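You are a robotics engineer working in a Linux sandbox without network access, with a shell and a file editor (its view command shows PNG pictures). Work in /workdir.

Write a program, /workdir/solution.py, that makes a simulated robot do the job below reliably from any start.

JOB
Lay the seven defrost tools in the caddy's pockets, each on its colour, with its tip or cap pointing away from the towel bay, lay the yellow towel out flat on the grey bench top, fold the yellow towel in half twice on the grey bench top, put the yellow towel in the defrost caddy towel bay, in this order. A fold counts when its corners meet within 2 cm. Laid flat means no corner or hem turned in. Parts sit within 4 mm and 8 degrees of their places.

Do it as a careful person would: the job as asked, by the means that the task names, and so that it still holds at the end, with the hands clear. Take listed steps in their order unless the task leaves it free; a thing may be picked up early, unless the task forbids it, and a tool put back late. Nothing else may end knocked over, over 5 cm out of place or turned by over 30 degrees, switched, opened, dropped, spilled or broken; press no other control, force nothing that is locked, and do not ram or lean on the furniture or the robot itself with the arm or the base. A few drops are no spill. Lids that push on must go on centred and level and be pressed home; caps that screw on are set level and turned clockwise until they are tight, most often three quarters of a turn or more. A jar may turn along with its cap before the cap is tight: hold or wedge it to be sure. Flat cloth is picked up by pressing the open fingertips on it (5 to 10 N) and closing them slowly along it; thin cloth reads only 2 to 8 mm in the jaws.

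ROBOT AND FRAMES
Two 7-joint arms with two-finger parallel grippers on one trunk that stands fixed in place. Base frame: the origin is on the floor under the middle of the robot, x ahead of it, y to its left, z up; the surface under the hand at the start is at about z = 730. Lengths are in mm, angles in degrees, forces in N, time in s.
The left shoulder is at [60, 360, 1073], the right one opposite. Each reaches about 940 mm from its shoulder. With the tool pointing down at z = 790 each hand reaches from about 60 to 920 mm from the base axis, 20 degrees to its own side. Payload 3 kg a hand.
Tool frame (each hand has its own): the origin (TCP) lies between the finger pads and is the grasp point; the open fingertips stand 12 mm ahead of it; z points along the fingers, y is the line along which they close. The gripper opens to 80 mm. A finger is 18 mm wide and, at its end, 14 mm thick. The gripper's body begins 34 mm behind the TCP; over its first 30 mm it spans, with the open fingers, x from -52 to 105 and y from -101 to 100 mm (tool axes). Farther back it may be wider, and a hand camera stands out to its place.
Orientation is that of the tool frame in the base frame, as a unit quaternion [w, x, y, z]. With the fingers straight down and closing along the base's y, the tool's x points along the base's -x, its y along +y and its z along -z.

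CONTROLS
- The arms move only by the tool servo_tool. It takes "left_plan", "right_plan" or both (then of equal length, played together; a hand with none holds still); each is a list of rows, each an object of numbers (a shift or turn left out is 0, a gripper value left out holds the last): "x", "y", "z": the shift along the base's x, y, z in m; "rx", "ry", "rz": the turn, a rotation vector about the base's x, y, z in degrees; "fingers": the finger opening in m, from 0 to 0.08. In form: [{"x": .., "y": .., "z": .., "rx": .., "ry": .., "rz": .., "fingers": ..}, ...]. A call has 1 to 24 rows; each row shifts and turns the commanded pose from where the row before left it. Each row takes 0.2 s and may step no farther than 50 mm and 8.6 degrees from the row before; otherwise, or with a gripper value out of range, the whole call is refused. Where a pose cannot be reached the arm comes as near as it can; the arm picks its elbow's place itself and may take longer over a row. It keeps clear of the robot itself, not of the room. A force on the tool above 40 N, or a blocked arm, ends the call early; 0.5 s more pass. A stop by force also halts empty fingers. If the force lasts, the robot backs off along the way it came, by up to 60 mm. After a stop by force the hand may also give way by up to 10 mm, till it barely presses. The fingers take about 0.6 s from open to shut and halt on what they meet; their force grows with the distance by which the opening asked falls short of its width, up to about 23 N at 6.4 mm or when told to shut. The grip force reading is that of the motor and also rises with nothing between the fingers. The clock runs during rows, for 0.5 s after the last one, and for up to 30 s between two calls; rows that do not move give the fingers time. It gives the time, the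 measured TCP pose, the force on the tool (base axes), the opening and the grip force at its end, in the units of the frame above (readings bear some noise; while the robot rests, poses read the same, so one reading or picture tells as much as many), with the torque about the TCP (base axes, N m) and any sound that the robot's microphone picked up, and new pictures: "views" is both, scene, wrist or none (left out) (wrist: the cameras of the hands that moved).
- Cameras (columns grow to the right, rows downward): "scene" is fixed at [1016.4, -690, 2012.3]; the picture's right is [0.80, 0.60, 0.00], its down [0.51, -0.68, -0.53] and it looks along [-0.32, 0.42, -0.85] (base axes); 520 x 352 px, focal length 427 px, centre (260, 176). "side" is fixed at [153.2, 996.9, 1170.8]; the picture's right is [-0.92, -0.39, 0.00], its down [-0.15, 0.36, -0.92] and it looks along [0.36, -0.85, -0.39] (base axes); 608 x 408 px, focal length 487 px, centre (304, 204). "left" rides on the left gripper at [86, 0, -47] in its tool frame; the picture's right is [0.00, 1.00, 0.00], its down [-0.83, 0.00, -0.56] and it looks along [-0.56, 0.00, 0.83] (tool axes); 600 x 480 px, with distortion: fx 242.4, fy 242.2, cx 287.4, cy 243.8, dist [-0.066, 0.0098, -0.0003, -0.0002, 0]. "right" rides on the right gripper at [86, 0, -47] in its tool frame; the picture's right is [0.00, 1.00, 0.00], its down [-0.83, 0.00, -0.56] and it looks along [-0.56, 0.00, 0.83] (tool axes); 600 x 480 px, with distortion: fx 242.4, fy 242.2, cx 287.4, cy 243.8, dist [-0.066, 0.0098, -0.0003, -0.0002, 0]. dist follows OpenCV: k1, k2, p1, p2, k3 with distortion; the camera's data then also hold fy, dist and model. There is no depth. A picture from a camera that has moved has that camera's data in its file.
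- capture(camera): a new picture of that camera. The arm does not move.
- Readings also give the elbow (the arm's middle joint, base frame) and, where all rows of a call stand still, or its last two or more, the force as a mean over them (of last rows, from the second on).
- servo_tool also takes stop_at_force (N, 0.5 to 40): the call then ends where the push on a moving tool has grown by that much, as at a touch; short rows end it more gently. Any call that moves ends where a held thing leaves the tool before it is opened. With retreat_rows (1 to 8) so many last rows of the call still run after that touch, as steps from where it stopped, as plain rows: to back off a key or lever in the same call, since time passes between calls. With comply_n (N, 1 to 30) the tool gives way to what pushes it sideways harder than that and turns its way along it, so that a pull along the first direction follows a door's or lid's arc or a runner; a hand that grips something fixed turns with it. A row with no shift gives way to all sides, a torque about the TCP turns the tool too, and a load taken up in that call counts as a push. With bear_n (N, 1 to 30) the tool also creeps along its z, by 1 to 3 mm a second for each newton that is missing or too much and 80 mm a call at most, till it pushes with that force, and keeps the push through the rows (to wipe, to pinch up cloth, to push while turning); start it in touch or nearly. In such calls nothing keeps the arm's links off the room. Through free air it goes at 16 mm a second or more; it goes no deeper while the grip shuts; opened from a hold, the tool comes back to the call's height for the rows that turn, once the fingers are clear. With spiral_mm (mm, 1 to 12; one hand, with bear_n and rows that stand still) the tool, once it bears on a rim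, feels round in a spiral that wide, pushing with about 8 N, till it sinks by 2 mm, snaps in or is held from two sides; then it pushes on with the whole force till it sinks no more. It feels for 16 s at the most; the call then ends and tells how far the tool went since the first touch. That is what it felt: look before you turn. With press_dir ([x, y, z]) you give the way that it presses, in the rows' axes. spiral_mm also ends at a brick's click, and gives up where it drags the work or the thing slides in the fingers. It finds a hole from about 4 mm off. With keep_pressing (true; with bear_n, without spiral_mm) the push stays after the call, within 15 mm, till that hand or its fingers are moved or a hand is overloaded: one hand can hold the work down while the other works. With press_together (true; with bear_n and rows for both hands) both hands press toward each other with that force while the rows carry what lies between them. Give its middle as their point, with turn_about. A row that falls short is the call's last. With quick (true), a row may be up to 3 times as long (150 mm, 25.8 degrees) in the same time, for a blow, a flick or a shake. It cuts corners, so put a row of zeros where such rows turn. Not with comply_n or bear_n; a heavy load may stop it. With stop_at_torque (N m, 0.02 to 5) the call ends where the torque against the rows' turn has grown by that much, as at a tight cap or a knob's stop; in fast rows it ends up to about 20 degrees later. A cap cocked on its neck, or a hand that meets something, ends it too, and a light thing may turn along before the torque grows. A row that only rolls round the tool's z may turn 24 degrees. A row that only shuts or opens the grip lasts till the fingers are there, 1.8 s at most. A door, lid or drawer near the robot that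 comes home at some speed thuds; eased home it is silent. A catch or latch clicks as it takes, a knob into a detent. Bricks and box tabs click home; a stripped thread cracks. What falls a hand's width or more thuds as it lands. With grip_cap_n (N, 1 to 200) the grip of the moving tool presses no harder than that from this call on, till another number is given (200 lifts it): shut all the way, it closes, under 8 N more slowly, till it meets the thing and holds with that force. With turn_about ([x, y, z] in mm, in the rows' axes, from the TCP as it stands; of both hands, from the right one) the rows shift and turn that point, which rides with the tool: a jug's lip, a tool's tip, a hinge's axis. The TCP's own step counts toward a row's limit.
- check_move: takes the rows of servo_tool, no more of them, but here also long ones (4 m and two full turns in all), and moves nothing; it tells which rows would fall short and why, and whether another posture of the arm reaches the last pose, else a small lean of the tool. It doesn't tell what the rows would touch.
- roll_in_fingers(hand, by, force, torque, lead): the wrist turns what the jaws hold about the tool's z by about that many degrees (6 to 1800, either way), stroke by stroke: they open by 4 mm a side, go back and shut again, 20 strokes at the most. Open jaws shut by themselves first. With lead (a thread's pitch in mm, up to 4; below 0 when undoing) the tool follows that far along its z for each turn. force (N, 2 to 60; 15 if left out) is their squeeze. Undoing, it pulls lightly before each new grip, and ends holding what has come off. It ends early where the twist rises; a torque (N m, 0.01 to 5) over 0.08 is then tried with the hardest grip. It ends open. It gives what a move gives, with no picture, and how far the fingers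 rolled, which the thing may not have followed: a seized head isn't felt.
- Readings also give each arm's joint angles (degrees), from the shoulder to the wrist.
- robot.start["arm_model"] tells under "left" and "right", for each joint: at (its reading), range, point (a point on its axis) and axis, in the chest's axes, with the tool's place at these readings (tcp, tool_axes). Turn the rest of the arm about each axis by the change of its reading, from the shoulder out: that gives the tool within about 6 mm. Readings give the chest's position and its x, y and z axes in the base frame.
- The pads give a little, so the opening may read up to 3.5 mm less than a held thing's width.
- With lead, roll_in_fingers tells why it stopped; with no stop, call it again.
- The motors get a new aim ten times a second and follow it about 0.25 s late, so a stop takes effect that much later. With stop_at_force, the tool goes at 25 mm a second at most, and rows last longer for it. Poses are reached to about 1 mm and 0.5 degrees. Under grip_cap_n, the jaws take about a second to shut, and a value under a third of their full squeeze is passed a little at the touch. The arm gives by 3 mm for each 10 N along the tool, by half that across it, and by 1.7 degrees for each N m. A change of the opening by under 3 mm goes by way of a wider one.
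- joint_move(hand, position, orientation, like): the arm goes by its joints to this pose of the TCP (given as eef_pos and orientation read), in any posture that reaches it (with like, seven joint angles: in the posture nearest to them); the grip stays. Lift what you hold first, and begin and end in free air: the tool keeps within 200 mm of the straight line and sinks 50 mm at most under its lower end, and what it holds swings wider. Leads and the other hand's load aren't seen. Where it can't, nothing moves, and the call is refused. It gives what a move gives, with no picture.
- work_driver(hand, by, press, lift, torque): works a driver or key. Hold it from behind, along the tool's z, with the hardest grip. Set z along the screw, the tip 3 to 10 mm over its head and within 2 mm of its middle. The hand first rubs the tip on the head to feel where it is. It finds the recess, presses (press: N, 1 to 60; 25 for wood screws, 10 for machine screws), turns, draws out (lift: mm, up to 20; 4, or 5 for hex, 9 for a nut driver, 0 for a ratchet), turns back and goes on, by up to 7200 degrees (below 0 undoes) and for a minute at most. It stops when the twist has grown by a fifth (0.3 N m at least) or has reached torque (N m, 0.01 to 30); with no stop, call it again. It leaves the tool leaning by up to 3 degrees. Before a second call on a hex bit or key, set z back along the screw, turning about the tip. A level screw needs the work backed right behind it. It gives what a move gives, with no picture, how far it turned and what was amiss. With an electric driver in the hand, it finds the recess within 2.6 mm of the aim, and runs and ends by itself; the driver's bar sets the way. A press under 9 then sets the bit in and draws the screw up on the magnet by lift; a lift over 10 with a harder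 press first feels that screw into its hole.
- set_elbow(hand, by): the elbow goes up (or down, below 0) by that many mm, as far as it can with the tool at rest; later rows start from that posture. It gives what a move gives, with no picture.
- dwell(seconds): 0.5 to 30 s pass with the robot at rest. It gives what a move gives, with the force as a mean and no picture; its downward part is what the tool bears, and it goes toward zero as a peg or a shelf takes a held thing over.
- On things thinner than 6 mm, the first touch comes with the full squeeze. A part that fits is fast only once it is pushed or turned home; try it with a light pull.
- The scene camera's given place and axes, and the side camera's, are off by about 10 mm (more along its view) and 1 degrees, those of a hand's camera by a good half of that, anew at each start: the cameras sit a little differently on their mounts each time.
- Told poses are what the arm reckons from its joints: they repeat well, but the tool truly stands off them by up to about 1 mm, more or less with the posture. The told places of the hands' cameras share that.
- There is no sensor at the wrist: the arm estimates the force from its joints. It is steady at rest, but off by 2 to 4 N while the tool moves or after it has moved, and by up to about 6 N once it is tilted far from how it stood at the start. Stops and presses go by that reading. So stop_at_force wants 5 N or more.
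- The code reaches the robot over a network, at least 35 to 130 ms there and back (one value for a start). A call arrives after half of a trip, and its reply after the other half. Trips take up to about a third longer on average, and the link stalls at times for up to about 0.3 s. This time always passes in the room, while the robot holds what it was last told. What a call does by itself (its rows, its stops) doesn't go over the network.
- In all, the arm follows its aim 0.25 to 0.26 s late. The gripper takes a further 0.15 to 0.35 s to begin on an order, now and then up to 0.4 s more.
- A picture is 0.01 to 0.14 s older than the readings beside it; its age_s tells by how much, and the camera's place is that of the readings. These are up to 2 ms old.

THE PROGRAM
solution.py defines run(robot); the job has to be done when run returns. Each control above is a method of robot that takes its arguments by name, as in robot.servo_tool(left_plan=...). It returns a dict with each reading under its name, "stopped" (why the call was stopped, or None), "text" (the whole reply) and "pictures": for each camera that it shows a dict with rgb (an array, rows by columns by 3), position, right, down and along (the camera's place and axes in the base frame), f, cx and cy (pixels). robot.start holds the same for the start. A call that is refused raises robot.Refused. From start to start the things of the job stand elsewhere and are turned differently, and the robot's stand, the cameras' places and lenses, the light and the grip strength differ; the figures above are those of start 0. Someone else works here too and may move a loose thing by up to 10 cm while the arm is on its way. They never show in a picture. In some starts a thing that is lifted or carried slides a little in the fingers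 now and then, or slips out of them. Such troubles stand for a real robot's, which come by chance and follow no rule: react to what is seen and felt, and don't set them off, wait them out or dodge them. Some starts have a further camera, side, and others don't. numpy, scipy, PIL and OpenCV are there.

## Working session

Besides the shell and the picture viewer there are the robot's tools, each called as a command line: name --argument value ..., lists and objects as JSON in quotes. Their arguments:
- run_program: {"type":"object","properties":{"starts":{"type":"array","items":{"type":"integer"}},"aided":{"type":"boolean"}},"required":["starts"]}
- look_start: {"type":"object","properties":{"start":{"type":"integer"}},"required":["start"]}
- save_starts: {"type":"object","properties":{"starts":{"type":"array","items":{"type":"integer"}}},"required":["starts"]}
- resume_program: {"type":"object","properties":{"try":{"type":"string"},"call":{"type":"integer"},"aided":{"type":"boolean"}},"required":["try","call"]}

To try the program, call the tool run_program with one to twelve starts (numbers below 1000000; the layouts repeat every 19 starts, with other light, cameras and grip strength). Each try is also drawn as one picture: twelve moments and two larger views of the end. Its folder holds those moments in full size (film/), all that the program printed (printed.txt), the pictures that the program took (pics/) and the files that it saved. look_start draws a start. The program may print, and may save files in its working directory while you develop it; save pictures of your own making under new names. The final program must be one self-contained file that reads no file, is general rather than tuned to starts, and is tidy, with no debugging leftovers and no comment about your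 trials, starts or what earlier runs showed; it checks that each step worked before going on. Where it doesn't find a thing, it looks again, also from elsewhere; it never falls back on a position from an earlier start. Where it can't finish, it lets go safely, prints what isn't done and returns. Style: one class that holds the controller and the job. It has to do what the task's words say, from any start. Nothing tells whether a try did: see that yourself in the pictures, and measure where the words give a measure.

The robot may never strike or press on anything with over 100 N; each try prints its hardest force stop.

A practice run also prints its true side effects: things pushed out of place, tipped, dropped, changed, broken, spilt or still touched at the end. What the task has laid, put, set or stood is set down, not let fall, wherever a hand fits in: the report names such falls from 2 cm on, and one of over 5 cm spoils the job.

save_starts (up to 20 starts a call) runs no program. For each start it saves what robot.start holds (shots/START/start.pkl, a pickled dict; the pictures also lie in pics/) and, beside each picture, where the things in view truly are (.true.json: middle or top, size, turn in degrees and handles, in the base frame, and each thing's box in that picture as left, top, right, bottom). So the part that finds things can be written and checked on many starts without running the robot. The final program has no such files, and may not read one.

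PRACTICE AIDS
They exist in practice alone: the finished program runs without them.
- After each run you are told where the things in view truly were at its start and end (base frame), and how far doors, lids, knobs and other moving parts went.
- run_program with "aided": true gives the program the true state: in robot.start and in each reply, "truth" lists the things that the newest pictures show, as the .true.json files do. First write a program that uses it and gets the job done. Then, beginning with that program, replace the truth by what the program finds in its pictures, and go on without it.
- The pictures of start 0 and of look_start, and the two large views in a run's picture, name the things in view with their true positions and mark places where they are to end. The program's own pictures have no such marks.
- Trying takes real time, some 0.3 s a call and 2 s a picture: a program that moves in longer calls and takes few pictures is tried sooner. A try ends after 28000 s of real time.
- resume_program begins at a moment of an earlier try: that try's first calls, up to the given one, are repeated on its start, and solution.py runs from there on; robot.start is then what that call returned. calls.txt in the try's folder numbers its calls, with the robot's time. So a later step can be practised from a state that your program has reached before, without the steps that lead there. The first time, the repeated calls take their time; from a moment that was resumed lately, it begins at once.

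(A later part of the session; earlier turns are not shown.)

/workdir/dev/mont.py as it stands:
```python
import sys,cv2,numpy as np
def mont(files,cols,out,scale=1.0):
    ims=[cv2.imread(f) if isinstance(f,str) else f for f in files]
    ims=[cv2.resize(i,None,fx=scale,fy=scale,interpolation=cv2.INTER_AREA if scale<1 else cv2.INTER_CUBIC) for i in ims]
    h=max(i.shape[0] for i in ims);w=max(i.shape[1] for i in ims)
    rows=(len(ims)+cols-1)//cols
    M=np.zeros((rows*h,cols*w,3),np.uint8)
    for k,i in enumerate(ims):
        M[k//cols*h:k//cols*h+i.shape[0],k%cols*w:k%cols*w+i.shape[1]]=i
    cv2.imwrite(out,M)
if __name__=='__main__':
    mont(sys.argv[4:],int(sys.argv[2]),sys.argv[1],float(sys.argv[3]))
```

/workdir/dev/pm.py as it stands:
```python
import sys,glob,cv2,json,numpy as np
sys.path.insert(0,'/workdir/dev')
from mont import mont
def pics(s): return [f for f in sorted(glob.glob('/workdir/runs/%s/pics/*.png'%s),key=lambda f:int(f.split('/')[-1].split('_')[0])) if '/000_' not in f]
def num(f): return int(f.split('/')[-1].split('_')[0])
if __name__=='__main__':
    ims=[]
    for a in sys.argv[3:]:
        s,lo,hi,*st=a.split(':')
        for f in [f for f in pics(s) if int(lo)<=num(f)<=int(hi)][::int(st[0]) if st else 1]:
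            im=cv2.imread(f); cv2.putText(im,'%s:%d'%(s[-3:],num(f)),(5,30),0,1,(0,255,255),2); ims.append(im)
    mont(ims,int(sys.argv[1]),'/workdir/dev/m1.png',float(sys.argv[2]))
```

```bash
cd /workdir/dev; cat tools.py
```

```text
    # ----------------------------------------------- keeping track of the tools

    def survey(self, names, dismissed=()):
        """Looks over the bench, first beside the caddy, till these tools are found elsewhere than at dismissed places."""
        for name in names:
            self.tools.pop(name, None)
        for side in (290.0, 0.0, 470.0, -290.0):
            views = [self.look("left", self.in_caddy((x, side + y)), 270.0, self.caddy[2], ahead=14.0)
                     for x, y in ((-120.0, -80.0), (50.0, -80.0), (50.0, 70.0), (-120.0, 70.0))]
            for name in SOUGHT:
                if name in names and name not in self.tools:
                    pose = self.find_tool(views, name, self.in_caddy((0.0, side)) - (290.0, 260.0), (600.0, 520.0), dismissed)
                    if pose is not None:
                        self.tools[name] = pose
            if all(name in self.tools for name in names):
                return

    def look_closely(self, target, height):
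        """A picture of the left camera from above a place, with the hand facing away from its shoulder."""
        line = target[:2] - SHOULDER["left"][:2]
        target = SHOULDER["left"][:2] + unit(line) * np.clip(np.linalg.norm(line), 235.0, 820.0)
        return self.look("left", target, height, heading(line), ahead=14.0)

    def inspect(self, name):
        """Finds a tool's exact pose from close views, with two more of its flanks if it is not upright; returns the views."""
        dismissed = []
        for height in (175.0, 195.0, 215.0):
            if name in self.tools:
                place = self.tools[name][0][:2]
                aside = toward(heading(place - SHOULDER["left"][:2]) + 90.0) * 70.0
                aside *= 1.0 if aside @ (self.position("left")[:2] - place) > 0 else -1.0
                views = [self.look_closely(place + way * aside, height) for way in (1.0, -1.0)]
                pose = self.find_tool(views, name, place - 150.0, (300.0, 300.0))
                if pose is not None and pose[1][2, 2] < 0.7:
                    aside = toward(heading(pose[1][:, 0]) + 90.0) * 95.0
                    views += [self.look_closely(pose[0][:2] + way * aside, height) for way in (1.0, -1.0)]
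                    pose = self.find_tool(views, name, place - 150.0, (300.0, 300.0))
                if pose is not None:
                    self.tools[name] = pose
                    if self.is_home(name):
                        self.tools[name] = self.fit_in_pocket(views, name)[0]
                    self.follow_neighbours(views, name)
                    if np.linalg.norm(pose[0][:2] - place) < 45.0:
                        return views
                    continue
                dismissed.append(place)
            self.survey([name], dismissed)
        raise Trouble(f"the {name} was not found")

    def follow_neighbours(self, views, name):
        """Brings the poses of the loose tools near this one up to date."""
        for other, pose in list(self.tools.items()):
            if other != name and np.linalg.norm(pose[0] - self.tools[name][0]) < 110.0 and not self.is_home(other):
                pose, share = self.fit_tool(views, other, pose)
                if share < 0.45:
                    pose = self.find_tool(views, other, self.tools[name][0][:2] - 150.0, (300.0, 300.0))
                self.tools[other] = pose or self.tools[other]

    def home(self, name):
        """The pose of a tool that lies in its pocket."""
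        return self.in_caddy((*POCKETS[name][:2], POCKET_FLOOR - BENCH)), turn("z", self.caddy[2])

    def is_home(self, name):
        if name not in self.tools:
            return False
        pose, home = self.tools[name], self.home(name)
        x, y, z = (pose[0] - home[0]) @ home[1]
        return (np.hypot(x, y) < 4.2 and abs(z) < 3.4 and angle_between(pose[1][:, 0], home[1][:, 0]) < 5.0
                and angle_between(pose[1][:, 2], UP) < 7.0)

    def fit_in_pocket(self, views, name):
        """Fits a tool that was put in its pocket, also as if an end or a side rested on the rim; gives pose and share."""
        place, rotation = self.home(name)
        length, width = np.degrees(RIM - POCKET_FLOOR) / np.ptp(CORNERS[name], axis=0)[:2]
        starts = [(place + rotation @ (4.0 * x, 4.0 * y, 3.6 * abs(x + y)),
                   rotation @ turn("y", -x * length) @ turn("x", y * width))
                  for x, y in ((0, 0), (-1, 0), (1, 0), (0, -1), (0, 1))]
        fits = [self.fit_tool(views, name, start, (4.0, 3.0, 2.0), (3.0, 3.0, 2.0, 3.0, 2.0, 3.0)) for start in starts]
        return max(fits, key=lambda fit: fit[1] + 0.12 * (fit is fits[0]))

    def check_pockets(self):
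        """Looks along the row of pockets at how the tools lie that were put there; one that does not show counts as lost."""
        sides = (140.0, 47.0, -47.0, -140.0)
        views = [self.look("left", self.in_caddy((95.0, side)), 180.0, self.caddy[2], ahead=14.0) for side in sides]
        for name in filter(self.is_home, SHAPES):
            near = [view for view, side in zip(views, sides) if abs(side - POCKETS[name][1]) < 130.0]
            pose, share = self.fit_in_pocket(near, name)
            self.tools[name] = pose if share > 0.33 else (pose[0] + 8.0 * UP, pose[1])

    # ------------------------------------------------------ gripping a tool

    def obstacles(self, name):
        """Points on the edges of the other tools and of the caddy."""
        shares = np.linspace(0.0, 1.0, 30)[:, None, None]
        rim = self.in_caddy([(x, y, RIM - BENCH) for x, y in ((-175, -135), (175, -135), (175, 135), (-175, 135))])
        fine = np.linspace(0.0, 1.0, 100)[:, None, None]
        points = [(rim * fine + np.roll(rim, 1, 0) * (1 - fine)).reshape(-1, 3)]
        for other, (place, rotation) in self.tools.items():
            if other != name:
                for _, corners in SHAPES[other]:
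                    first, second = np.triu_indices(len(corners), 1)
                    edges = corners[first] * shares + corners[second] * (1 - shares)
                    points.append(edges.reshape(-1, 3) @ rotation.T + place)
        points = np.vstack(points)
        return points[np.linalg.norm(points - self.tools[name][0], axis=1) < 190.0]

    @staticmethod
    def finger_room(points, place, rotation, opening):
        """The least distance between these points and the fingers or the hand's body at this pose and opening."""
        x, y, z = ((points - place) @ rotation).T
        outer = opening / 2 + 14.0 + 0.58 * np.clip(-1.0 - z, 0.0, 25.0)
        finger = np.max([np.abs(x) - 9.0, np.abs(y) - outer, opening / 2 - 4.0 - np.abs(y), 2.0 * (z - TIP)], axis=0)
        body = np.max([x - 105.0, -52.0 - x, np.abs(y) - 101.0, z + 34.0], axis=0)
        return float(np.minimum(finger, body).min(initial=50.0))

    @staticmethod
    def side_up(rotation):
        """A turn about the tool's length by a multiple of 90 degrees that leaves its z pointing most nearly up."""
        return max((turn("x", roll) for roll in (0, 90, 180, 270)), key=lambda roll: (rotation @ roll)[2, 2])

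    def grip_point(self, name, rotation, along):
        """Where on a tool the fingertips meet, and its width there; with no place along it, it is gripped by its ends."""
        roll = self.side_up(rotation)
        if along is None:
            across = (np.array([0.0, 0.0, 7.0]) @ roll)[1]
            return (roll @ (0.0, across, (CORNERS[name] @ roll)[:, 2].min() + 5.0),
                    np.ptp((CORNERS[name] @ rotation.T)[:, :2] @ unit(rotation[:2, 0])))
        part = next(corners for _, corners in SHAPES[name] if corners[:, 0].min() <= along <= corners[:, 0].max()) @ roll
        low, high = part.min(0), part.max(0)
        return roll @ (along, (low[1] + high[1]) / 2, low[2] + 5.0), high[1] - low[1]

    def grip_choices(self, name, rotation):
        """The grips that bring a tool on, best first: the step that follows, the hand's yaw to the tool, its pitch, the places."""
        half, by_ends = CORNERS[name][:, 0].max(), [(None, 0.0)]
        aside = [(self.put_aside, yaw, 0.0, GRIPS[name]) for yaw in (0.0, 180.0)]
        if name not in HANDOVER:
            aside += [(self.put_aside, yaw, 0.0, by_ends) for yaw in (90.0, -90.0)]
        if rotation[2, 2] > 0.7:
            return [(self.put_in_pocket, 0.0, 0.0, GRIPS[name])] + aside[1:]
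        if name in HANDOVER:
            return [(self.hand_over, 0.0, -10.0, [(11.0 - half, 0.0)])] + aside
        return [(self.tip_over, -90.0 if self.side_up(rotation)[2, 1] > 0.5 else 90.0, -12.0, by_ends)] + aside

    def plan_grip(self, name, choice):
        """The roomiest grip of this kind on a tool."""
        _, yaw, pitch, places = choice
        place, rotation = self.tools[name]
        slope = np.clip(np.degrees(np.arcsin(rotation[2, 0])), -14.0, 14.0) * (places[0][0] is not None)
        frame = turn("z", heading(rotation[:, 0])) @ turn("y", -slope)
        points, grips = self.obstacles(name), []
        for along, cost in places:
            point, width = self.grip_point(name, rotation, along)
            tips, hand = place + rotation @ point, frame @ down(yaw, pitch)
            floor = RIM if self.over_pockets(tips) else BENCH + 1.0
            for height in (TIP, TIP + 35.0):
                hand = self.within_reach("left", tips + height * UP, hand, most=20.0)
            for spare in (min(22.0, 80.0 - width), 16.0, 11.0, 7.0, 4.0):
                drop = (width / 2 + spare / 2 + 14.0) * abs(hand[2, 1]) + 9.0 * abs(hand[2, 0])
                tcp = at(tips, max(tips[2], floor + 1.0 + drop)) - TIP * hand[:, 2]
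                room = min(self.finger_room(points, tcp, hand, width + spare), spare / 2 - 0.5)
                grips.append({"score": min(room, 5.0) + 0.1 * room - cost, "room": room, "pose": (tcp, hand), "point": point,
                              "opening": width + spare, "width": width, "choice": choice})
        return max(grips, key=lambda grip: grip["score"])

    def ranked_grips(self, name):
        """The grips that the wrist can turn to: first the best that has room for the fingers, or else the roomiest."""
        grips = [self.plan_grip(name, choice) for choice in self.grip_choices(name, self.tools[name][1])]
        grips = [grip for grip in grips if self.wrist_room("left", grip["pose"][0], heading(-grip["pose"][1][:, 0])) > 0]
        return sorted(grips, key=lambda grip: -min(grip["room"], 2.0) - (grip["choice"][0] != self.put_aside))

    def grip_tool(self, name, views):
        """Takes a tool that these views show with the left hand, differently after misses; returns the step that follows."""
        grips = self.ranked_grips(name)
        grip = grips[self.misses // 2 % len(grips)]
        self.misses += 1
        place, rotation = grip["pose"]
        self.hop("left", place - 48.0 * rotation[:, 2], rotation, clearance=105.0, fingers=80.0, settle=1)
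        view = self.photograph("left")
        pose, _ = self.fit_tool(views + [view], name, self.tools[name], (4.0, 3.0, 2.0))
        if self.fit_tool([view], name, pose, (3.0,), spread=(1.0,) * 6)[1] > 0.3:
            self.tools[name] = pose
        elif self.misses % 2:
            raise Trouble("it is not where it was seen")
        grip = self.plan_grip(name, grip["choice"])
        place, rotation = grip["pose"]
        self.move("left", place - 31.0 * rotation[:, 2], rotation, fingers=grip["opening"], settle=3)
        if self.travel({"left": [(place, rotation)]}, step=5.0, stop_at_force=9.0):
            if np.linalg.norm(self.position("left") - place) > 9.0:
                raise Trouble("the fingers met something beside it")
            self.travel({"left": [(self.position("left") + 1.5 * UP, None)]})
        self.shut_on("left", grip["width"], self.tools[name], grip["point"])
        self.misses = 0
        self.travel({"left": [(self.position("left") + 15.0 * UP, None)]}, step=8.0)
        return grip["choice"][0]

    def shut_on(self, hand, width, pose, point):
        """Shuts the fingers on this point of a tool, which squares and centres it, and notes its pose in the hand."""
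        self.set_fingers([hand], 0.0)
        if not -7.0 < self.opening(hand) - width < 5.0:
            raise Trouble("it was not gripped squarely")
        rotation = self.rotation(hand).T @ pose[1]
        across = max((sign * axis for axis in rotation.T for sign in (1, -1)), key=lambda axis: axis[1])
        square = turn(np.cross(across, (0.0, 1.0, 0.0)), angle_between(across, (0.0, 1.0, 0.0)))
        middle = square @ self.rotation(hand).T @ (pose[0] + pose[1] @ point - self.position(hand)) * (1.0, 0.0, 1.0)
        self.held[hand] = middle - square @ rotation @ point, square @ rotation

    def held_pose(self, hand):
        """The pose of the tool that a hand holds, in the base frame."""
        place, rotation = self.held[hand]
        return self.position(hand) + self.rotation(hand) @ place, self.rotation(hand) @ rotation

    def holds_tool(self, hand):
        return hand in self.held and self.opening(hand) > 5.0 and self.state[hand + "_grasp_force"] > 8.0

    def see_in_hand(self, name):
        """Corrects the tool's pose in the left hand by what the camera sees now."""
        view = self.photograph("left")
        if not self.holds_tool("left"):
            raise Trouble("it slipped from the fingers")
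        place, rotation = self.held_pose("left")
        fits = [self.fit_tool([view], name, (place + shift * rotation[:, 0], rotation), (12.0, 8.0, 5.0, 3.0, 2.0),
                              spread=(6.0, 0.6, 1.5, 0.7, 2.5, 0.7)) for shift in (0.0, -8.0, 8.0)]
        pose, share = max(fits, key=lambda fit: fit[1] + 0.03 * (fit is fits[0]))
        if share > 0.3:
            self.held["left"] = (pose[0] - view["tcp"]) @ view["tool"], view["tool"].T @ pose[1]

    # ------------------------------------------------------- placing a tool

    def hand_for(self, hand, pose):
        """The hand's pose that brings the tool in it to this pose."""
        rotation = pose[1] @ self.held[hand][1].T
        return pose[0] - rotation @ self.held[hand][0], rotation

    def lower_and_release(self, hand, place, rotation, slack=5.0):
        """Lowers what the hand holds till it is there or touches, opens by the slack and rises."""
        self.move(hand, place + 12.0 * UP, rotation, step=22.0, settle=1)
        self.travel({hand: [(place, rotation)]}, step=4.0, stop_at_force=7.0)
        self.set_fingers([hand], min(self.opening(hand) + slack, 80.0))
        del self.held[hand]
        self.travel({hand: [(self.position(hand) - 24.0 * rotation[:, 2], None)]}, step=8.0)

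    def put_in_pocket(self, name):
        """Carries a held tool to its pocket and lays it in."""
        home = self.home(name)
        place, rotation = self.hand_for("left", home)
        self.hop("left", place + home[1] @ (0.0, 60.0, 50.0), rotation, clearance=88.0, settle=1)
        self.see_in_hand(name)
        place, rotation = self.hand_for("left", home)
        lowest = (place + TIP * rotation[:, 2])[2] - 9.0 * abs(rotation[2, 0]) - 28.0 * abs(rotation[2, 1])
        place = place + max(0.5, RIM + 1.0 - lowest) * UP
        self.move("left", place + 40.0 * UP, rotation)
        self.lower_and_release("left", place, rotation)
        self.tools[name] = home

    def set_down(self, hand, name, rotation, spot):
        """Sets a held tool down, turned like this, with its middle over a spot (x, y, height) of the caddy's frame."""
        spot = self.in_caddy(spot)
        pose = at(spot - rotation @ self.middle_of(name), spot[2] + 0.5 - (CORNERS[name] @ rotation[2]).min()), rotation
        place, rotation = self.hand_for(hand, pose)
        self.hop(hand, place + 45.0 * UP, rotation, clearance=95.0)
        self.lower_and_release(hand, place, rotation, 16.0)
        self.tools[name] = pose

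    def put_aside(self, name):
        """Sets a held tool down in the empty towel bay, turned so that the best grip can be had on it there."""
        bay, roll = self.in_caddy(BAY_CENTRE), self.side_up(self.held_pose("left")[1])
        next_yaw, this_yaw = self.grip_choices(name, roll.T)[0][1], heading(-(roll.T @ self.held["left"][1].T)[:, 0])
        yaw = max((0.0, -45.0, 45.0, -90.0, 90.0, -135.0, 135.0, 180.0),
                  key=lambda yaw: min(40.0, *(self.wrist_room("left", bay, yaw + hand) for hand in (this_yaw, next_yaw))))
        self.set_down("left", name, turn("z", yaw) @ roll.T, (*BAY_CENTRE, BAY_FLOOR - BENCH))

    def tip_over(self, name):
        """Rights a short tool that is held by its ends: it is set down in the bay on an edge, well past its balance."""
        self.set_down("left", name, down(self.caddy[2], 44.0) @ self.held["left"][1],
                      (BAY_CENTRE[0] - 15.0, BAY_CENTRE[1], BAY_FLOOR - BENCH))

    def hand_over(self, name):
        """Turns a long tool by a quarter: the right hand takes it over from another side and sets it down by the caddy."""
        in_hand = self.held["left"][1]
        lean = 45.0 if (down(-90.0) @ in_hand)[0, 2] < 0 else -45.0
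        pose = self.in_caddy((-40.0, -170.0, 225.0)), turn("y", lean) @ down(-90.0, -10.0) @ in_hand
        self.hop("left", *self.hand_for("left", pose), clearance=200.0, settle=1)
        pose = self.held_pose("left")
        roll = self.side_up(turn("y", lean) @ pose[1])
        point, width = self.grip_point(name, roll.T, HANDOVER[name])
        rotation = pose[1] @ roll @ down(180.0, -10.0)
        place = pose[0] + pose[1] @ point - TIP * rotation[:, 2]
        try:
            self.move("right", place - 60.0 * rotation[:, 2] - (0.0, 70.0, 0.0), rotation, fingers=width + 24.0)
            self.move("right", place - 45.0 * rotation[:, 2], rotation, step=25.0)
            self.move("right", place, rotation, step=8.0, stop_at_force=12.0, tolerance=5.0)
            self.shut_on("right", width, pose, point)
        except Trouble:
            self.back_off("right")
            self.park("right")
            raise
        self.back_off("left")
        self.park("left")
        self.set_down("right", name, turn("z", self.caddy[2] - 90.0) @ roll.T, SPARE_SPOT)
        self.park("right")

    def back_off(self, hand):
        """Opens a hand a little and draws it back the way that it points."""
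        self.set_fingers([hand], min(self.opening(hand) + 20.0, 80.0))
        self.held.pop(hand, None)
        self.travel({hand: [(self.position(hand) - 50.0 * self.rotation(hand)[:, 2], None)]}, step=15.0)

    def free_hands(self, name):
        """After trouble: sets down a tool that is still held, notes where one fell, and lifts the hands clear."""
        for hand in list(self.held):
            self.tools[name] = self.held_pose(hand)
            with suppress(Trouble):
                if self.holds_tool(hand) and hand == "left":
                    self.put_aside(name)
                elif self.holds_tool(hand):
                    self.set_down(hand, name, down(90.0) @ self.held[hand][1], SPARE_SPOT)
        self.held = {}
        for hand in HANDS:
            place = self.position(hand)
            if place[2] < BENCH + 60.0:
                self.set_fingers([hand], min(self.opening(hand) + 8.0, 80.0))
                self.travel({hand: [(at(place, BENCH + 75.0), None)]}, step=10.0)
        self.park("right")

    def hindrance(self, name):
        """Ranks the loose tools: first those that are lost or in the way, then those that can go straight to their pockets."""
        if name not in self.tools:
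            return -2
        x, y, z = self.from_caddy(self.tools[name][0])
        if z > 40.0 or -250.0 < x < 200.0 and -320.0 < y < 132.0:
            return -1
        return 2 * (self.tools[name][1][2, 2] < 0.7) + (self.ranked_grips(name)[0]["room"] < 3.0)

    def pack_tools(self):
        """Lays all tools in their pockets, each by as many steps as it needs, and checks them there."""
        self.survey(SHAPES)
        effort, checked = dict.fromkeys(SHAPES, 0), True
        while True:
            loose = [name for name in SHAPES if not self.is_home(name) and effort[name] < 18]
            if not loose and checked:
                return
            if not loose:
                self.check_pockets()
                checked = True
                continue
            name = min(loose, key=lambda name: self.hindrance(name) + 5 * (effort[name] // 8))
            effort[name] += 1
            try:
                views = self.inspect(name)
                if not self.is_home(name):
                    checked = False
                    self.grip_tool(name, views)(name)
            except Trouble as trouble:
                print(f"With the {name}: {trouble}.")
                effort[name] += 8 * (name not in self.tools)
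                self.free_hands(name)
```

```bash
cd /workdir/dev; cat fold.py; cat main.py
```

```text
    # ---------------------------------------------------- folding the towel

    def towel_corners(self, towel):
        """The corners of a rectangular towel: near left, near right, far left, far right."""
        box, _, _ = self.rectangle_of(towel)
        found = [corner["at"] for corner in towel["corners"]]
        places = []
        for ideal in box:
            nearest = min(found, key=lambda place: np.linalg.norm(place - ideal), default=ideal)
            places.append(nearest if np.linalg.norm(nearest - ideal) < 25.0 else ideal)
        places.sort(key=lambda place: place[0])
        return np.array(sorted(places[:2], key=lambda place: -place[1]) + sorted(places[2:], key=lambda place: -place[1]))

    def check_fold(self, towel, folds, slack=0.0):
        """Corners that do not meet make the outline of a folded towel too large or leave a step in it."""
        _, sides, fault = self.rectangle_of(towel)
        (least, most), slack = FOLDED_SIZE[folds], slack + self.leeway
        if np.any(sides < np.array(least) - slack) or np.any(sides > np.array(most) + slack) or fault > 22.0 + slack:
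            raise Trouble(f"the corners do not meet after fold {folds}")

    @staticmethod
    def first_edge(shade):
        """From the left, the first light-to-dark edge that runs down this image: its column in row 0 and its slope."""
        shade = cv2.GaussianBlur(shade, (0, 0), sigmaX=1.0, sigmaY=2.0)
        steps = cv2.filter2D(shade, -1, np.array([[-1.0, 0, 0, 2, 1, 0, -1, -2, 0, 0, 1]]))
        slopes, rows = np.arange(-0.24, 0.25, 0.02), np.arange(30, 110)[:, None]
        columns = np.arange(60, shade.shape[1] - 20)
        scores = np.array([steps[rows, np.round(columns + slope * (rows - 70)).astype(int)].mean(0) for slope in slopes])
        best = scores.max(0)
        peaks = [k for k in range(len(best)) if best[k] > 0.15 and best[k] == best[max(k - 6, 0):k + 7].max()]
        if not peaks:
            raise Trouble("the towel's upper layer could not be made out")
        slope = slopes[np.argmax(scores[:, peaks[0]])]
        return columns[peaks[0]] - 70 * slope, slope

    def visible_corners(self, view, tip, z):
        """The corners that show where the four layers end: the top one's by its shadow, the others' in the outline."""
        low, size, scale = tip - 70.0, (100.0, 100.0), 0.5
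        shade = np.log(self.from_above(view, view["rgb"][..., :2].sum(2, np.float32), low, size, scale, z) + 10.0)
        (side, side_slope), (hem, hem_slope) = self.first_edge(shade), self.first_edge(shade.T.copy())
        cells = [np.linalg.solve([[1.0, -hem_slope], [-side_slope, 1.0]], [hem, side])]
        mask = (self.from_above(view, self.yellowness(view), low, size, scale, z) > 0.3).astype(np.uint8)
        contours, _ = cv2.findContours(mask, cv2.RETR_EXTERNAL, cv2.CHAIN_APPROX_NONE)
        if not contours:
            raise Trouble("the towel's corner is not where it was seen")
        outline = max(contours, key=cv2.contourArea)[:, 0, ::-1]
        before, after = outline - np.roll(outline, 9, 0), np.roll(outline, -9, 0) - outline
        bend = np.degrees(np.arctan2(cross2(before, after), (before * after).sum(1)))
        near = outline.min(1) > 60
        cells += [outline[k] for k in np.flatnonzero(near & (bend > 40.0)) if bend[k] == np.roll(bend, 6 - k)[:13].max()]
        farthest = outline[outline[:, 1] > 40, 0].max(initial=0)  # a layer that juts out, even if its corner is in shadow
        cells.append((farthest - 6, cells[0][1]))
        return low + scale * np.array(cells)

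    def corner_shift(self, hand, expected, layers):
        """How far a corner of the part that lies on the bench has been dragged, as this hand's camera sees it."""
        towel = self.see_towel(self.photograph(hand), BENCH + CLOTH * layers)
        shifts = [corner["at"] - expected for corner in (towel["corners"] if towel else [])
                  if abs(corner["angle"] - 90.0) < 25.0]
        shift = min(shifts, key=np.linalg.norm, default=None)
        return shift if shift is not None and np.linalg.norm(shift) < 45.0 else None

    def lay_over(self, targets, layers, drag):
        """Carries the held hem in a slack arch and lays it down. Each target is (xy, yaw, the corner that it meets)."""
        low = BENCH + TIP + 2 * layers * CLOTH + 5.0
        starts = {hand: self.position(hand)[:2] for hand in targets}
        yaws = {hand: heading(-self.rotation(hand)[:, 0]) for hand in targets}

        def arch(hand, end, marks):
            way, spin = end - starts[hand], wrap(targets[hand][1] - yaws[hand])
            return [(at(starts[hand] + ahead * way, low + up * np.linalg.norm(way)), down(yaws[hand] + spin * ahead))
                    for ahead, up in marks]

        ends = {hand: xy + drag * unit(starts[hand] - xy) for hand, (xy, _, _) in targets.items()}
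        self.carry({hand: arch(hand, ends[hand], FOLD_ARCH[:4]) for hand in targets}, step=22.0, settle=1)
        for hand, (xy, _, corner) in targets.items():
            shift = self.corner_shift(hand, corner, layers)
            ends[hand] = ends[hand] if shift is None else xy + shift
        self.carry({hand: arch(hand, ends[hand], FOLD_ARCH[4:]) for hand in targets}, step=18.0, settle=1)
        self.let_go(list(targets), 70.0)

    def fold_lengthwise(self, towel):
        """First fold: both hands lay the near hem on the far one."""
        corners = self.towel_corners(towel)
        grips, targets = {}, {}
        for index, hand in enumerate(HANDS):
            near, far = corners[index], corners[2 + index]
            way, along, far_along = unit(far - near), unit(corners[1 - index] - near), unit(corners[3 - index] - far)
            grips[hand] = (near + HEM_GRIP[0] * way + HEM_GRIP[1] * along, heading(along), way)
            stagger = STAGGER * unit(corners[2] - corners[3])
            targets[hand] = (far - FLAP[hand] * way + (HEM_GRIP[1] - 2.0) * far_along + stagger, heading(far_along), far)
        self.hop("right", at(grips["right"][0], BENCH + 150.0), down(grips["right"][1]), tolerance=60.0)
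        self.take(grips, 44.0)
        self.lay_over(targets, 1, 14.0)
        self.park("left")
        towel = self.find_towel((corners.mean(0) + corners[2:].mean(0)) / 2, 300.0, 2)
        self.check_fold(towel, 1)
        return towel

    def fold_across(self, towel):
        """Second fold: the right hand lays the end that is farther from the caddy on the other."""
        corners = self.towel_corners(towel)
        along = unit(corners[0] + corners[2] - corners[1] - corners[3])
        out = toward(heading(along) - 90.0)
        far_side = np.median(towel["outline"][(towel["outline"] - corners.mean(0)) @ out > 55.0] @ out)
        lane = towel["outline"][np.abs(towel["outline"] @ out - far_side + 65.0) < 9.0] @ along
        grip = (far_side - 65.0) * out + (lane.min() + 20.0) * along
        if self.pinch({"right": (grip, heading(out), along)}, 56.0, 2, 12.0, 7.0) or self.opening("right") < 6.3:
            raise Trouble("not both layers could be pinched")
        self.lay_over({"right": (corners[2] - 70.0 * out - 39.0 * along, heading(out), corners[2])}, 2, 20.0)
        towel = self.find_towel((corners.mean(0) + corners[[0, 2]].mean(0)) / 2, 260.0, 4)
        self.check_fold(towel, 2)
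        return towel

    # --------------------------------------------------- packing the towel

    @staticmethod
    def ridge_pose(hand, middle, yaw, ahead, z):
        """A hand's pose on the ridge of a folded towel with this middle and yaw, leant away from the other hand."""
        side = 1.0 if hand == "left" else -1.0
        place = middle + (RIDGE_GRIP[hand][0] + ahead) * toward(yaw) + RIDGE_GRIP[hand][1] * toward(yaw + 90.0)
        return at(place, z), turn(at(toward(yaw), 0.0), -side * RIDGE_LEAN) @ down(yaw - 90.0 * side)

    def take_folded(self, towel):
        """Both hands pinch all four layers near the closed side, harder if they must; returns the towel's middle and yaw."""
        for newtons in (23.0, 26.0, 29.0):
            box, _, _ = self.rectangle_of(towel)
            middle, yaw = box.mean(0), wrap(heading(box[1] - box[0]), 90.0)
            grips = {hand: (self.ridge_pose(hand, middle, yaw, 0.0, 0.0)[0][:2], yaw + inward, toward(yaw + inward))
                     for hand, inward in zip(HANDS, (-90.0, 90.0))}
            self.hop("right", at(grips["right"][0] - (0.0, 120.0), BENCH + 170.0), down(grips["right"][1]), tolerance=60.0)
            missed = self.pinch(grips, 60.0, 4, newtons, RIDGE_LEAN)
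            if not missed and self.opening("left") > 13.5 and self.opening("right") > 12.5:
                return middle, yaw
            self.travel({hand: [(self.position(hand) - 8.0 * UP, None)] for hand in HANDS}, step=5.0)
            self.let_go(HANDS, 48.0)
            self.park("left")
            towel = self.find_towel(middle, 260.0, 4)
            self.check_fold(towel, 2, 6.0)
        raise Trouble("not all layers could be pinched")

    def put_in_bay(self, towel):
        """Lifts the folded towel and lays it in the bay, open hems first."""
        start, bay = self.take_folded(towel), (self.in_caddy(BAY_CENTRE) + 8.0 * toward(self.caddy[2]), self.caddy[2])
        lift = [(*start, 32.0, BENCH + 93.0), (*start, 63.0, BENCH + 200.0), (*bay, 112.0, BAY_FLOOR + 197.0)]
        landing = [(*bay, ahead, BAY_FLOOR + up) for ahead, up in ((112.0, 123.0), (52.0, 70.0), (0.0, 37.0), (0.0, 29.0))]
        self.carry({hand: [self.ridge_pose(hand, *mark) for mark in lift] for hand in HANDS}, step=24.0, settle=2)
        self.carry({hand: [self.ridge_pose(hand, *mark) for mark in landing] for hand in HANDS}, step=15.0, tolerance=12.0)
        self.let_go(HANDS, 48.0)
        self.park("right")
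        self.check_bay()

    def check_bay(self):
        """Checks that the towel lies within the bay, and from close by that its corners still meet."""
        towel = self.see_in_bay()
        if towel is None or np.any(np.abs(self.from_caddy(towel["outline"]) - BAY_CENTRE) > np.array(BAY_SIZE) / 2 + 3.0):
            raise Trouble("the towel does not lie within the bay")
        self.check_fold(towel, 2, 11.0)
        tip = towel["outline"][np.argmax(towel["outline"].sum(1))]
        view = self.look("left", tip - (23.0, 53.0), 160.0, self.caddy[2], ahead=14.0)
        gap = pdist(self.visible_corners(view, tip, BAY_FLOOR + 3.5 * CLOTH)).max()
        if gap > VISIBLE_GAP + self.leeway:
            raise Trouble(f"the corners lie {gap:.0f} mm apart in the bay")

    def see_in_bay(self):
        return self.see_towel(self.look("left", self.in_caddy(BAY_CENTRE), 300.0, self.caddy[2]), BAY_FLOOR + 3 * CLOTH)

    def clear_bay(self):
        """Takes the towel back to the free bench if it lies on the caddy."""
        near, side = self.cloth_area()
        cells = np.mgrid[-45.0:46.0:15.0, -90.0:91.0:15.0].reshape(2, -1).T + BAY_CENTRE
        for _ in range(3):
            towel = self.see_in_bay()
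            depths = [self.depth_in(towel, cell) if towel else 0.0 for cell in self.in_caddy(cells)]
            if max(depths) < 5.0:
                break
            xy = self.in_caddy(cells[np.argmax(depths)])
            if self.pinch({"left": (xy, self.caddy[2], toward(90.0))}, 60.0, 7, 22.0):
                self.let_go(["left"])
                continue
            self.carry({"left": [(at((max(near + 130.0, 470.0), y), BENCH + z), down(0.0))
                                 for y, z in ((xy[1], 300.0), (side - 30.0, 300.0), (side - 140.0, 45.0))]})
            self.let_go(["left"])
        self.park("left")

    def pack_towel(self):
        """Lays the towel flat, folds it twice and puts it in the bay; it begins again where a step turns out badly."""
        for attempt in range(10):
            self.leeway = max(0.0, 2.0 * (attempt - 5))
            try:
                if attempt:
                    self.clear_bay()
                near, side = self.cloth_area()
                towel = self.lay_flat((near + 250.0, side - 300.0))
                self.put_in_bay(self.fold_across(self.fold_lengthwise(towel)))
                return True
            except Trouble as trouble:
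                print(f"With the towel: {trouble}.")
                with suppress(Trouble):
                    self.put_cloth_down()
                    self.park("right")
        return False
    # ------------------------------------------------------------- the job

    def do_job(self):
        """Does the steps in their order and prints what is not done."""
        towel_packed = False
        try:
            self.calibrate()
            self.pack_tools()
            towel_packed = self.pack_towel()
            self.check_pockets()
        except Trouble as trouble:
            print(f"Giving up: {trouble}.")
        for hand in HANDS:
            with suppress(Trouble):
                self.park(hand)
        undone = [f"the {name} is not in its pocket" for name in SHAPES if not self.is_home(name)]
        undone += [] if towel_packed else ["the towel is not folded in the bay"]
        print("Not done: " + "; ".join(undone) + "." if undone else "The tools and the towel are packed.")


def run(robot):
    DefrostJob(robot).do_job()
```

```bash
cd /workdir/dev; cat core.py; cat rp.py; cat t40.py
```

```text
"""Packs the defrost caddy: seven tools into their pockets, then the towel, laid flat and folded twice."""
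from contextlib import suppress

import cv2
import numpy as np
from scipy.optimize import least_squares
from scipy.spatial.distance import pdist
from scipy.spatial.transform import Rotation

HANDS = ("left", "right")
SHOULDER = {"left": np.array([60.0, 360.0, 1073.0]), "right": np.array([60.0, -360.0, 1073.0])}
# How far a hand can turn about the vertical, counted from the line from its shoulder.
WRIST_TURN = {"left": (-198.0, 108.0), "right": (-108.0, 198.0)}
REACH, TUCKED = 700.0, 195.0  # most and least from shoulder to wrist
TIP = 12.0  # fingertips ahead of the TCP
CAMERA_AT = np.array([86.0, 0.0, -47.0])
CAMERA_LEAN = 34.2
UP = np.array([0.0, 0.0, 1.0])
BENCH = 730.0

TOWEL_LONG, TOWEL_SHORT, CLOTH = 400.0, 300.0, 4.0
HEM_GRIP = (14.0, 28.0)  # a long hem is pinched this far in from the hem and from the side
# The way of the hands in a fold: the share of the distance gone, and the height as a share of that distance.
FOLD_ARCH = ((0.06, 0.1), (0.2, 0.22), (0.4, 0.31), (0.6, 0.32), (0.8, 0.23), (0.94, 0.09), (1.0, 0.0))
STAGGER = 10.0  # the upper half is laid this far to the left, since the second fold shifts it against the lower
FLAP = {"left": 27.0, "right": 30.0}  # the pinched cloth opens out this far beyond the hand that lets it go
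RIDGE_GRIP, RIDGE_LEAN = {"left": (-36.0, 74.0), "right": (-36.0, -52.0)}, 8.0  # from the folded towel's middle
# The least and the most that the outline measures after each fold.
FOLDED_SIZE = {1: ((400.0, 143.0), (422.0, 153.4)), 2: ((195.0, 143.0), (211.0, 158.0))}
VISIBLE_GAP = 16.0  # the most between the corners that show, which leaves a margin for those that are hidden
#TOOLCONST


class Trouble(Exception):
    """A step did not go as planned."""


def turn(axis, degrees):
    """Rotation matrix about an axis, given as a letter or a vector."""
    axis = np.eye(3)["xyz".index(axis)] if isinstance(axis, str) else unit(axis)
    return Rotation.from_rotvec(axis * np.radians(degrees)).as_matrix()


def down(yaw=0.0, pitch=0.0):
    """Hand pointing down; its camera looks toward yaw, and more steeply with a positive pitch."""
    return turn("z", yaw) @ turn("y", pitch) @ np.diag([-1.0, 1.0, -1.0])


def unit(v):
    v = np.asarray(v, float)
    return v / max(np.linalg.norm(v), 1e-9)


def heading(v):
    return float(np.degrees(np.arctan2(v[1], v[0])))


def toward(degrees):
    return np.array([np.cos(np.radians(degrees)), np.sin(np.radians(degrees))])


def wrap(degrees, period=360.0):
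    return (degrees + period / 2) % period - period / 2


def at(xy, z):
    return np.array([xy[0], xy[1], z], float)


def cross2(a, b):
    return a[..., 0] * b[..., 1] - a[..., 1] * b[..., 0]


def angle_between(a, b):
    return float(np.degrees(np.arccos(np.clip(unit(a) @ unit(b), -1, 1))))
#SHAPES


class DefrostJob:
    def __init__(self, robot):
        self.robot = robot
        self.state = robot.start
        self.mount = {hand: np.zeros(6) for hand in HANDS}
        self.caddy = None
        #INIT

    # ------------------------------------------------------------------ arms

    def position(self, hand):
        return np.array(self.state[hand + "_eef_pos"], float)

    def rotation(self, hand):
        w, x, y, z = self.state[hand + "_orientation"]
        return Rotation.from_quat([x, y, z, w]).as_matrix()

    def opening(self, hand):
        return self.state[hand + "_opening"]

    def force(self, hand):
        return np.array(self.state[hand + "_contact_force"], float)

    @staticmethod
    def stretch(hand, position, rotation):
        """Distance from the shoulder to the wrist with the tool at this pose."""
        axis = rotation[:, 2]
        offset = position - 207.0 * axis - SHOULDER[hand]
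        along = offset @ axis
        return float(np.hypot(along, np.linalg.norm(offset - along * axis) - 88.0))

    def within_reach(self, hand, position, rotation, most=40.0):
        """The rotation, leant toward the shoulder or away from it by as much as the arm needs."""
        axis = np.cross(position - SHOULDER[hand], UP)
        way = 1.0 if self.stretch(hand, position, rotation) > REACH else -1.0
        for lean in np.arange(0.0, most + 1.0, 2.0):
            leant = turn(axis, way * lean) @ rotation
            if TUCKED <= self.stretch(hand, position, leant) <= REACH:
                break
        return leant

    @staticmethod
    def wrist_turn(hand, position, yaw):
        """The wrist's turn for this yaw, taken in the 360 degrees around the middle of its range."""
        middle = sum(WRIST_TURN[hand]) / 2
        return middle + wrap(yaw - heading(position[:2] - SHOULDER[hand][:2]) - middle)

    def wrist_room(self, hand, position, yaw):
        low, high = WRIST_TURN[hand]
        value = self.wrist_turn(hand, position, yaw)
        return min(value - low, high - value)

    def unwind(self, hand, position, rotation):
        """Splits a rotation into a lean and a yaw that does not jump within the wrist's range."""
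        swing = np.cross(-UP, rotation[:, 2])
        lean = unit(swing) * np.arccos(np.clip(-rotation[2, 2], -1, 1))
        upright = Rotation.from_rotvec(-lean).as_matrix() @ rotation
        yaw = heading(-upright[:, 0])
        return lean, self.wrist_turn(hand, position, yaw) + heading(position - SHOULDER[hand])

    def between(self, hand, start, end, share):
        """A pose on the way between two, turning the way that the wrist can."""
        (lean0, yaw0), (lean1, yaw1) = self.unwind(hand, *start), self.unwind(hand, *end)
        lean = Rotation.from_rotvec(lean0 + (lean1 - lean0) * share).as_matrix()
        return start[0] + (end[0] - start[0]) * share, lean @ down(yaw0 + (yaw1 - yaw0) * share)

    def servo(self, **arguments):
        try:
            self.state = self.robot.servo_tool(**arguments)
        except self.robot.Refused as refusal:
            raise Trouble(str(refusal)) from refusal
        return self.state["stopped"]

    def travel(self, paths, step=45.0, fingers=None, settle=0, **options):
        """Moves one or both hands through lists of (position, rotation); returns why it stopped, if it did."""
        poses = {hand: (self.position(hand), self.rotation(hand)) for hand in paths}
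        plans = {hand: [] for hand in paths}
        for index in range(len(next(iter(paths.values())))):
            ends, count = {}, 1
            for hand, path in paths.items():
                position, rotation = path[index]
                ends[hand] = (np.asarray(position, float), poses[hand][1] if rotation is None else rotation)
                if rotation is not None and self.stretch(hand, *ends[hand]) < TUCKED - 15.0:
                    raise Trouble(f"a place is too near the {hand} shoulder")
                (lean0, yaw0), (lean1, yaw1) = self.unwind(hand, *poses[hand]), self.unwind(hand, *ends[hand])
                swing = np.degrees(np.linalg.norm(lean1 - lean0))
                degrees = min(swing + abs(yaw1 - yaw0), 1.25 * np.hypot(swing, yaw1 - yaw0))
                distance = np.linalg.norm(ends[hand][0] - poses[hand][0])
                count = max(count, int(np.ceil(max(distance / step, degrees / 8.3))))
            for hand in paths:
                before = poses[hand]
                for row in range(1, count + 1):
                    after = self.between(hand, poses[hand], ends[hand], row / count)
                    spin = Rotation.from_matrix(after[1] @ before[1].T).as_rotvec(degrees=True)
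                    spin *= min(1.0, 8.55 / max(np.linalg.norm(spin), 1e-9))
                    values = np.concatenate([(after[0] - before[0]) / 1000.0, spin])
                    plans[hand].append(dict(zip(("x", "y", "z", "rx", "ry", "rz"), values.tolist())))
                    before = after
            poses = ends
        for plan in plans.values():
            plan.extend({} for _ in range(settle))
            if fingers is not None:
                plan[0]["fingers"] = float(np.clip(fingers, 0.0, 80.0)) / 1000.0
        for first in range(0, len(next(iter(plans.values()))), 24):
            stopped = self.servo(**{hand + "_plan": plan[first:first + 24] for hand, plan in plans.items()}, **options)
            if stopped:
                return stopped
        return None

    def follow(self, paths, tolerance=12.0, **options):
        """Like travel, but a stop or a pose that is not reached is trouble."""
        for _ in range(2):
            stopped = self.travel(paths, **options)
            if stopped and "other arm" not in stopped:
                raise Trouble(stopped)
            short = [hand for hand, path in paths.items() if np.linalg.norm(self.position(hand) - path[-1][0]) > tolerance]
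            if not short:
                return
            if any(np.linalg.norm(self.force(hand)) > 12.0 for hand in paths):
                break
            paths = {hand: path[-1:] for hand, path in paths.items()}
        raise Trouble(f"the {short[0]} hand did not get to its place")

    def move(self, hand, position, rotation=None, **options):
        self.follow({hand: [(position, rotation)]}, **options)

    def hop(self, hand, position, rotation, clearance=130.0, **options):
        """Goes to a pose by way of a safe height over the bench."""
        here, path = self.position(hand), []
        level = BENCH + clearance
        if np.linalg.norm((position - here)[:2]) > 25.0 or angle_between(rotation[:, 1], self.rotation(hand)[:, 1]) > 10:
            if here[2] < level - 5.0:
                path.append((at(here, level), self.within_reach(hand, at(here, level), self.rotation(hand))))
            if position[2] < level - 5.0:
                path.append((at(position, level), self.within_reach(hand, at(position, level), rotation)))
        self.follow({hand: path + [(position, rotation)]}, **options)

    def set_fingers(self, hands, width, **options):
        return self.servo(**{hand + "_plan": [{"fingers": float(width) / 1000.0}] for hand in hands}, **options)

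    def bearing(self, hand):
        """The first joint's angle when the arm points straight at its hand."""
        return heading(self.position(hand) - SHOULDER[hand]) * (-1.0 if hand == "left" else 1.0)

    def has_drifted(self, hand):
        """Whether the arm's shoulder and elbow have wandered round from their plain posture."""
        joints = self.state[hand + "_joint angles"]
        return abs(joints[0] - self.bearing(hand)) > 50.0 or abs(joints[2]) > 50.0

    def park(self, hand):
        """Raises a hand out of the way, with the arm in its plain posture."""
        place = np.array([420.0, 440.0 if hand == "left" else -440.0, 1040.0])
        if np.linalg.norm(self.position(hand) - place) > 20.0:
            self.hop(hand, place, down(0.0), clearance=220.0, tolerance=60.0)
        if self.has_drifted(hand):
            try:
                self.state = self.robot.joint_move(hand=hand, position=place.tolist(), orientation=[0.0, 0.0, 1.0, 0.0],
                                                   like=[self.bearing(hand), 0.0, 0.0, 110.0, 0.0, 70.0, self.bearing(hand)])
            except self.robot.Refused:
                with suppress(self.robot.Refused):
                    self.state = self.robot.set_elbow(hand=hand, by=200.0)

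    # --------------------------------------------------------------- cameras

    def photograph(self, hand):
        """A picture of a hand's camera, with the hand's pose and opening."""
        reply = self.robot.capture(camera=hand)
        if hand + "_eef_pos" in reply:
            self.state = {**self.state, **reply}
        return self.as_view(hand, reply["pictures"][hand])

    def as_view(self, hand, picture):
        axes = np.array([picture["right"], picture["down"], picture["along"]], float).T
        return {"hand": hand, "rgb": np.asarray(picture["rgb"]), "place": np.array(picture["position"], float),
                "axes": Rotation.from_matrix(axes).as_matrix(),
                "focal": np.array([picture["f"], picture.get("fy", picture["f"])], float),
                "centre": np.array([picture["cx"], picture["cy"]], float),
                "dist": np.array(picture.get("dist", np.zeros(5)), float),
                "tcp": self.position(hand), "tool": self.rotation(hand), "opening": self.opening(hand)}

    def camera(self, view, mount=None):
        """The camera's place and axes, corrected for how it sits on its mount."""
        mount = self.mount[view["hand"]] if mount is None else mount
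        axes = view["axes"] @ Rotation.from_rotvec(mount[3:], degrees=True).as_matrix()
        return view["place"] + view["axes"] @ mount[:3], axes

    def project(self, view, points, mount=None):
        """Pixels of points in the base frame; points that the lens cannot see land far outside."""
        place, axes = self.camera(view, mount)
        local = (np.asarray(points, float) - place) @ axes
        depth = np.maximum(local[..., 2], 1e-3)
        x, y = local[..., 0] / depth, local[..., 1] / depth
        k1, k2, p1, p2, k3 = view["dist"]
        r2 = np.minimum(x * x + y * y, 4.0)
        radial = 1 + r2 * (k1 + r2 * (k2 + r2 * k3))
        seen = np.stack([x * radial + 2 * p1 * x * y + p2 * (r2 + 2 * x * x),
                         y * radial + 2 * p2 * x * y + p1 * (r2 + 2 * y * y)], -1)
        return np.clip(seen * view["focal"] + view["centre"] - 0.5, -4000.0, 4000.0)

    def on_plane(self, view, pixels, z):
        """Where the rays through these pixels meet a level plane."""
        matrix = np.array([[view["focal"][0], 0, view["centre"][0] - 0.5],
                           [0, view["focal"][1], view["centre"][1] - 0.5], [0, 0, 1]])
        flat = cv2.undistortPoints(np.asarray(pixels, float).reshape(-1, 1, 2), matrix, view["dist"])[:, 0]
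        place, axes = self.camera(view)
        rays = np.column_stack([flat, np.ones(len(flat))]) @ axes.T
        return place + rays * ((z - place[2]) / np.minimum(rays[:, 2], -0.05))[:, None]

    def unblocked(self, view):
        """Mask of the pixels that the hand's own fingers and body do not cover."""
        mask = np.full(view["rgb"].shape[:2], 255, np.uint8)
        gap = view["opening"] / 2
        for side in (-1.0, 1.0):
            for z0, z1, inner, outer, half in ((13.0, -13.0, -1.0, 16.0, 11.0), (-11.0, -36.0, 4.0, 33.0, 13.0)):
                box = [(x, side * (gap + y), z) for x in (-half, half) for y in (inner, outer) for z in (z0, z1)]
                pixels = self.project(view, view["tcp"] + np.array(box) @ view["tool"].T)
                cv2.fillConvexPoly(mask, cv2.convexHull(np.round(pixels).astype(np.int32)), 0)
        rim = np.array([(24.0, y, -33.0) for y in np.linspace(-90.0, 90.0, 13)])
        pixels = self.project(view, view["tcp"] + rim @ view["tool"].T)
        mask[int(pixels[:, 1].min()):] = 0
        mask[:2] = mask[:, :2] = mask[:, -2:] = 0
        return cv2.erode(mask, np.ones((7, 7), np.uint8))

    def from_above(self, view, image, low, size, scale, z):
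        """An image of the view, redrawn on a level plane: rows run along x and columns along y from low."""
        rows, columns = np.mgrid[0:int(size[0] / scale), 0:int(size[1] / scale)]
        points = np.stack([low[0] + rows * scale, low[1] + columns * scale, np.full(rows.shape, float(z))], -1)
        pixels = self.project(view, points).astype(np.float32)
        return cv2.remap(image, pixels[..., 0], pixels[..., 1], cv2.INTER_LINEAR)

    def viewpoint(self, hand, target, height, yaw=0.0, pitch=20.0, ahead=16.0):
        """A pose within reach from which the target shows clear of the fingers, as steeply as may be."""
        for pitch in np.arange(pitch, -31.0, -5.0):
            rotation = down(yaw, pitch)
            back = height * np.tan(np.radians(CAMERA_LEAN - ahead - pitch))
            position = at(target[:2] - back * toward(yaw), BENCH + height) - rotation @ CAMERA_AT
            if self.stretch(hand, position, rotation) <= REACH - 10.0 and self.clears_leaflet(position, rotation):
                break
        return position, rotation

    def clears_leaflet(self, position, rotation):
        """Whether a hand at this pose keeps out of the space behind the caddy, where the leaflet stands."""
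        if self.caddy is None:
            return True
        body = [(x, y, z) for x, y in ((-50, -100), (-50, 100), (105, 0)) for z in (-34, -110)] + [(-65, 0, -200)]
        x, y, z = self.from_caddy(position + np.array(body) @ rotation.T).T
        return bool(np.all((x < 180.0 + 0.33 * z) | (z > 285.0) | (np.abs(y + 55.0) > 250.0)))

    def look(self, hand, target, height, yaw=0.0, pitch=20.0, ahead=16.0):
        if self.has_drifted(hand):
            self.park(hand)
        position, rotation = self.viewpoint(hand, np.asarray(target, float), height, yaw, pitch, ahead)
        self.hop(hand, position, rotation, fingers=80.0, tolerance=80.0, settle=1)
        return self.photograph(hand)

    def in_caddy(self, points):
        """Base coordinates of points given in the caddy's frame, whose x runs from the bay to the pockets."""
        points = np.asarray(points, float)
        size = points.shape[-1]
        return points @ turn("z", self.caddy[2])[:size, :size].T + at(self.caddy, BENCH)[:size]

    def from_caddy(self, points):
        """The caddy's coordinates of points given in the base frame."""
        size = points.shape[-1]
        return (points - at(self.caddy, BENCH)[:size]) @ turn("z", self.caddy[2])[:size, :size]
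import sys,json,cv2,pickle,os,numpy as np
sys.path.insert(0,'/workdir/dev')
from job import *
from pm import pics,num
from mont import mont
np.set_printoptions(precision=1,suppress=True,linewidth=200)
class R: start={}
CT=np.array([[0,1,0],[-0.827,0,-0.562],[-0.562,0,0.827]]).T
def view(f,opening=80.):
    d=json.load(open(f[:-3]+'json')); ax=Rotation.from_matrix(np.array([d['right'],d['down'],d['along']]).T).as_matrix(); tool=Rotation.from_matrix(ax@CT.T).as_matrix(); p=np.array(d['position'])
    return dict(hand=f.split('_')[-1][:-4],rgb=cv2.imread(f)[:,:,::-1].copy(),place=p,axes=ax,focal=np.array([d['f'],d['fy']]),centre=np.array([d['cx'],d['cy']]),dist=np.array(d['dist'],float),tcp=p-tool@CAMERA_AT,tool=tool,opening=opening,k=num(f))
def setup(s):
    j=DefrostJob(R); P=pics(s); c='/workdir/runs/%s/cal.pkl'%s
    if os.path.exists(c): j.caddy,j.mount=pickle.load(open(c,'rb'))
    else:
        V=[view(f) for f in P[:11]]; j.look=lambda *a,**k:V.pop(0); j.park=lambda h:None; j.calibrate(); pickle.dump((j.caddy,j.mount),open(c,'wb'))
    return j,{num(f):f for f in P}
from rp import *
ims=[]
j,P=setup('053_start106')
for k in [k for k in sorted(P) if 43<=k<=118]:
    v=view(P[k]); im=cv2.imread(P[k]); im=(255*(im/255.)**0.55).astype(np.uint8); cv2.putText(im,str(k),(5,460),0,1,(0,255,255),2); ims.append(im); print(k,v['tcp'],round(heading(-v['tool'][:,0])),end='; ')
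j,P=setup('053_start101'); K=sorted(P); print(); print(K[38:70])
for k in K:
    v=view(P[k])
    if 150<k<215: print(k,v['tcp'],round(heading(-v['tool'][:,0])),end='; ')
mont(ims,6,'/workdir/dev/m2.png',0.5)
```

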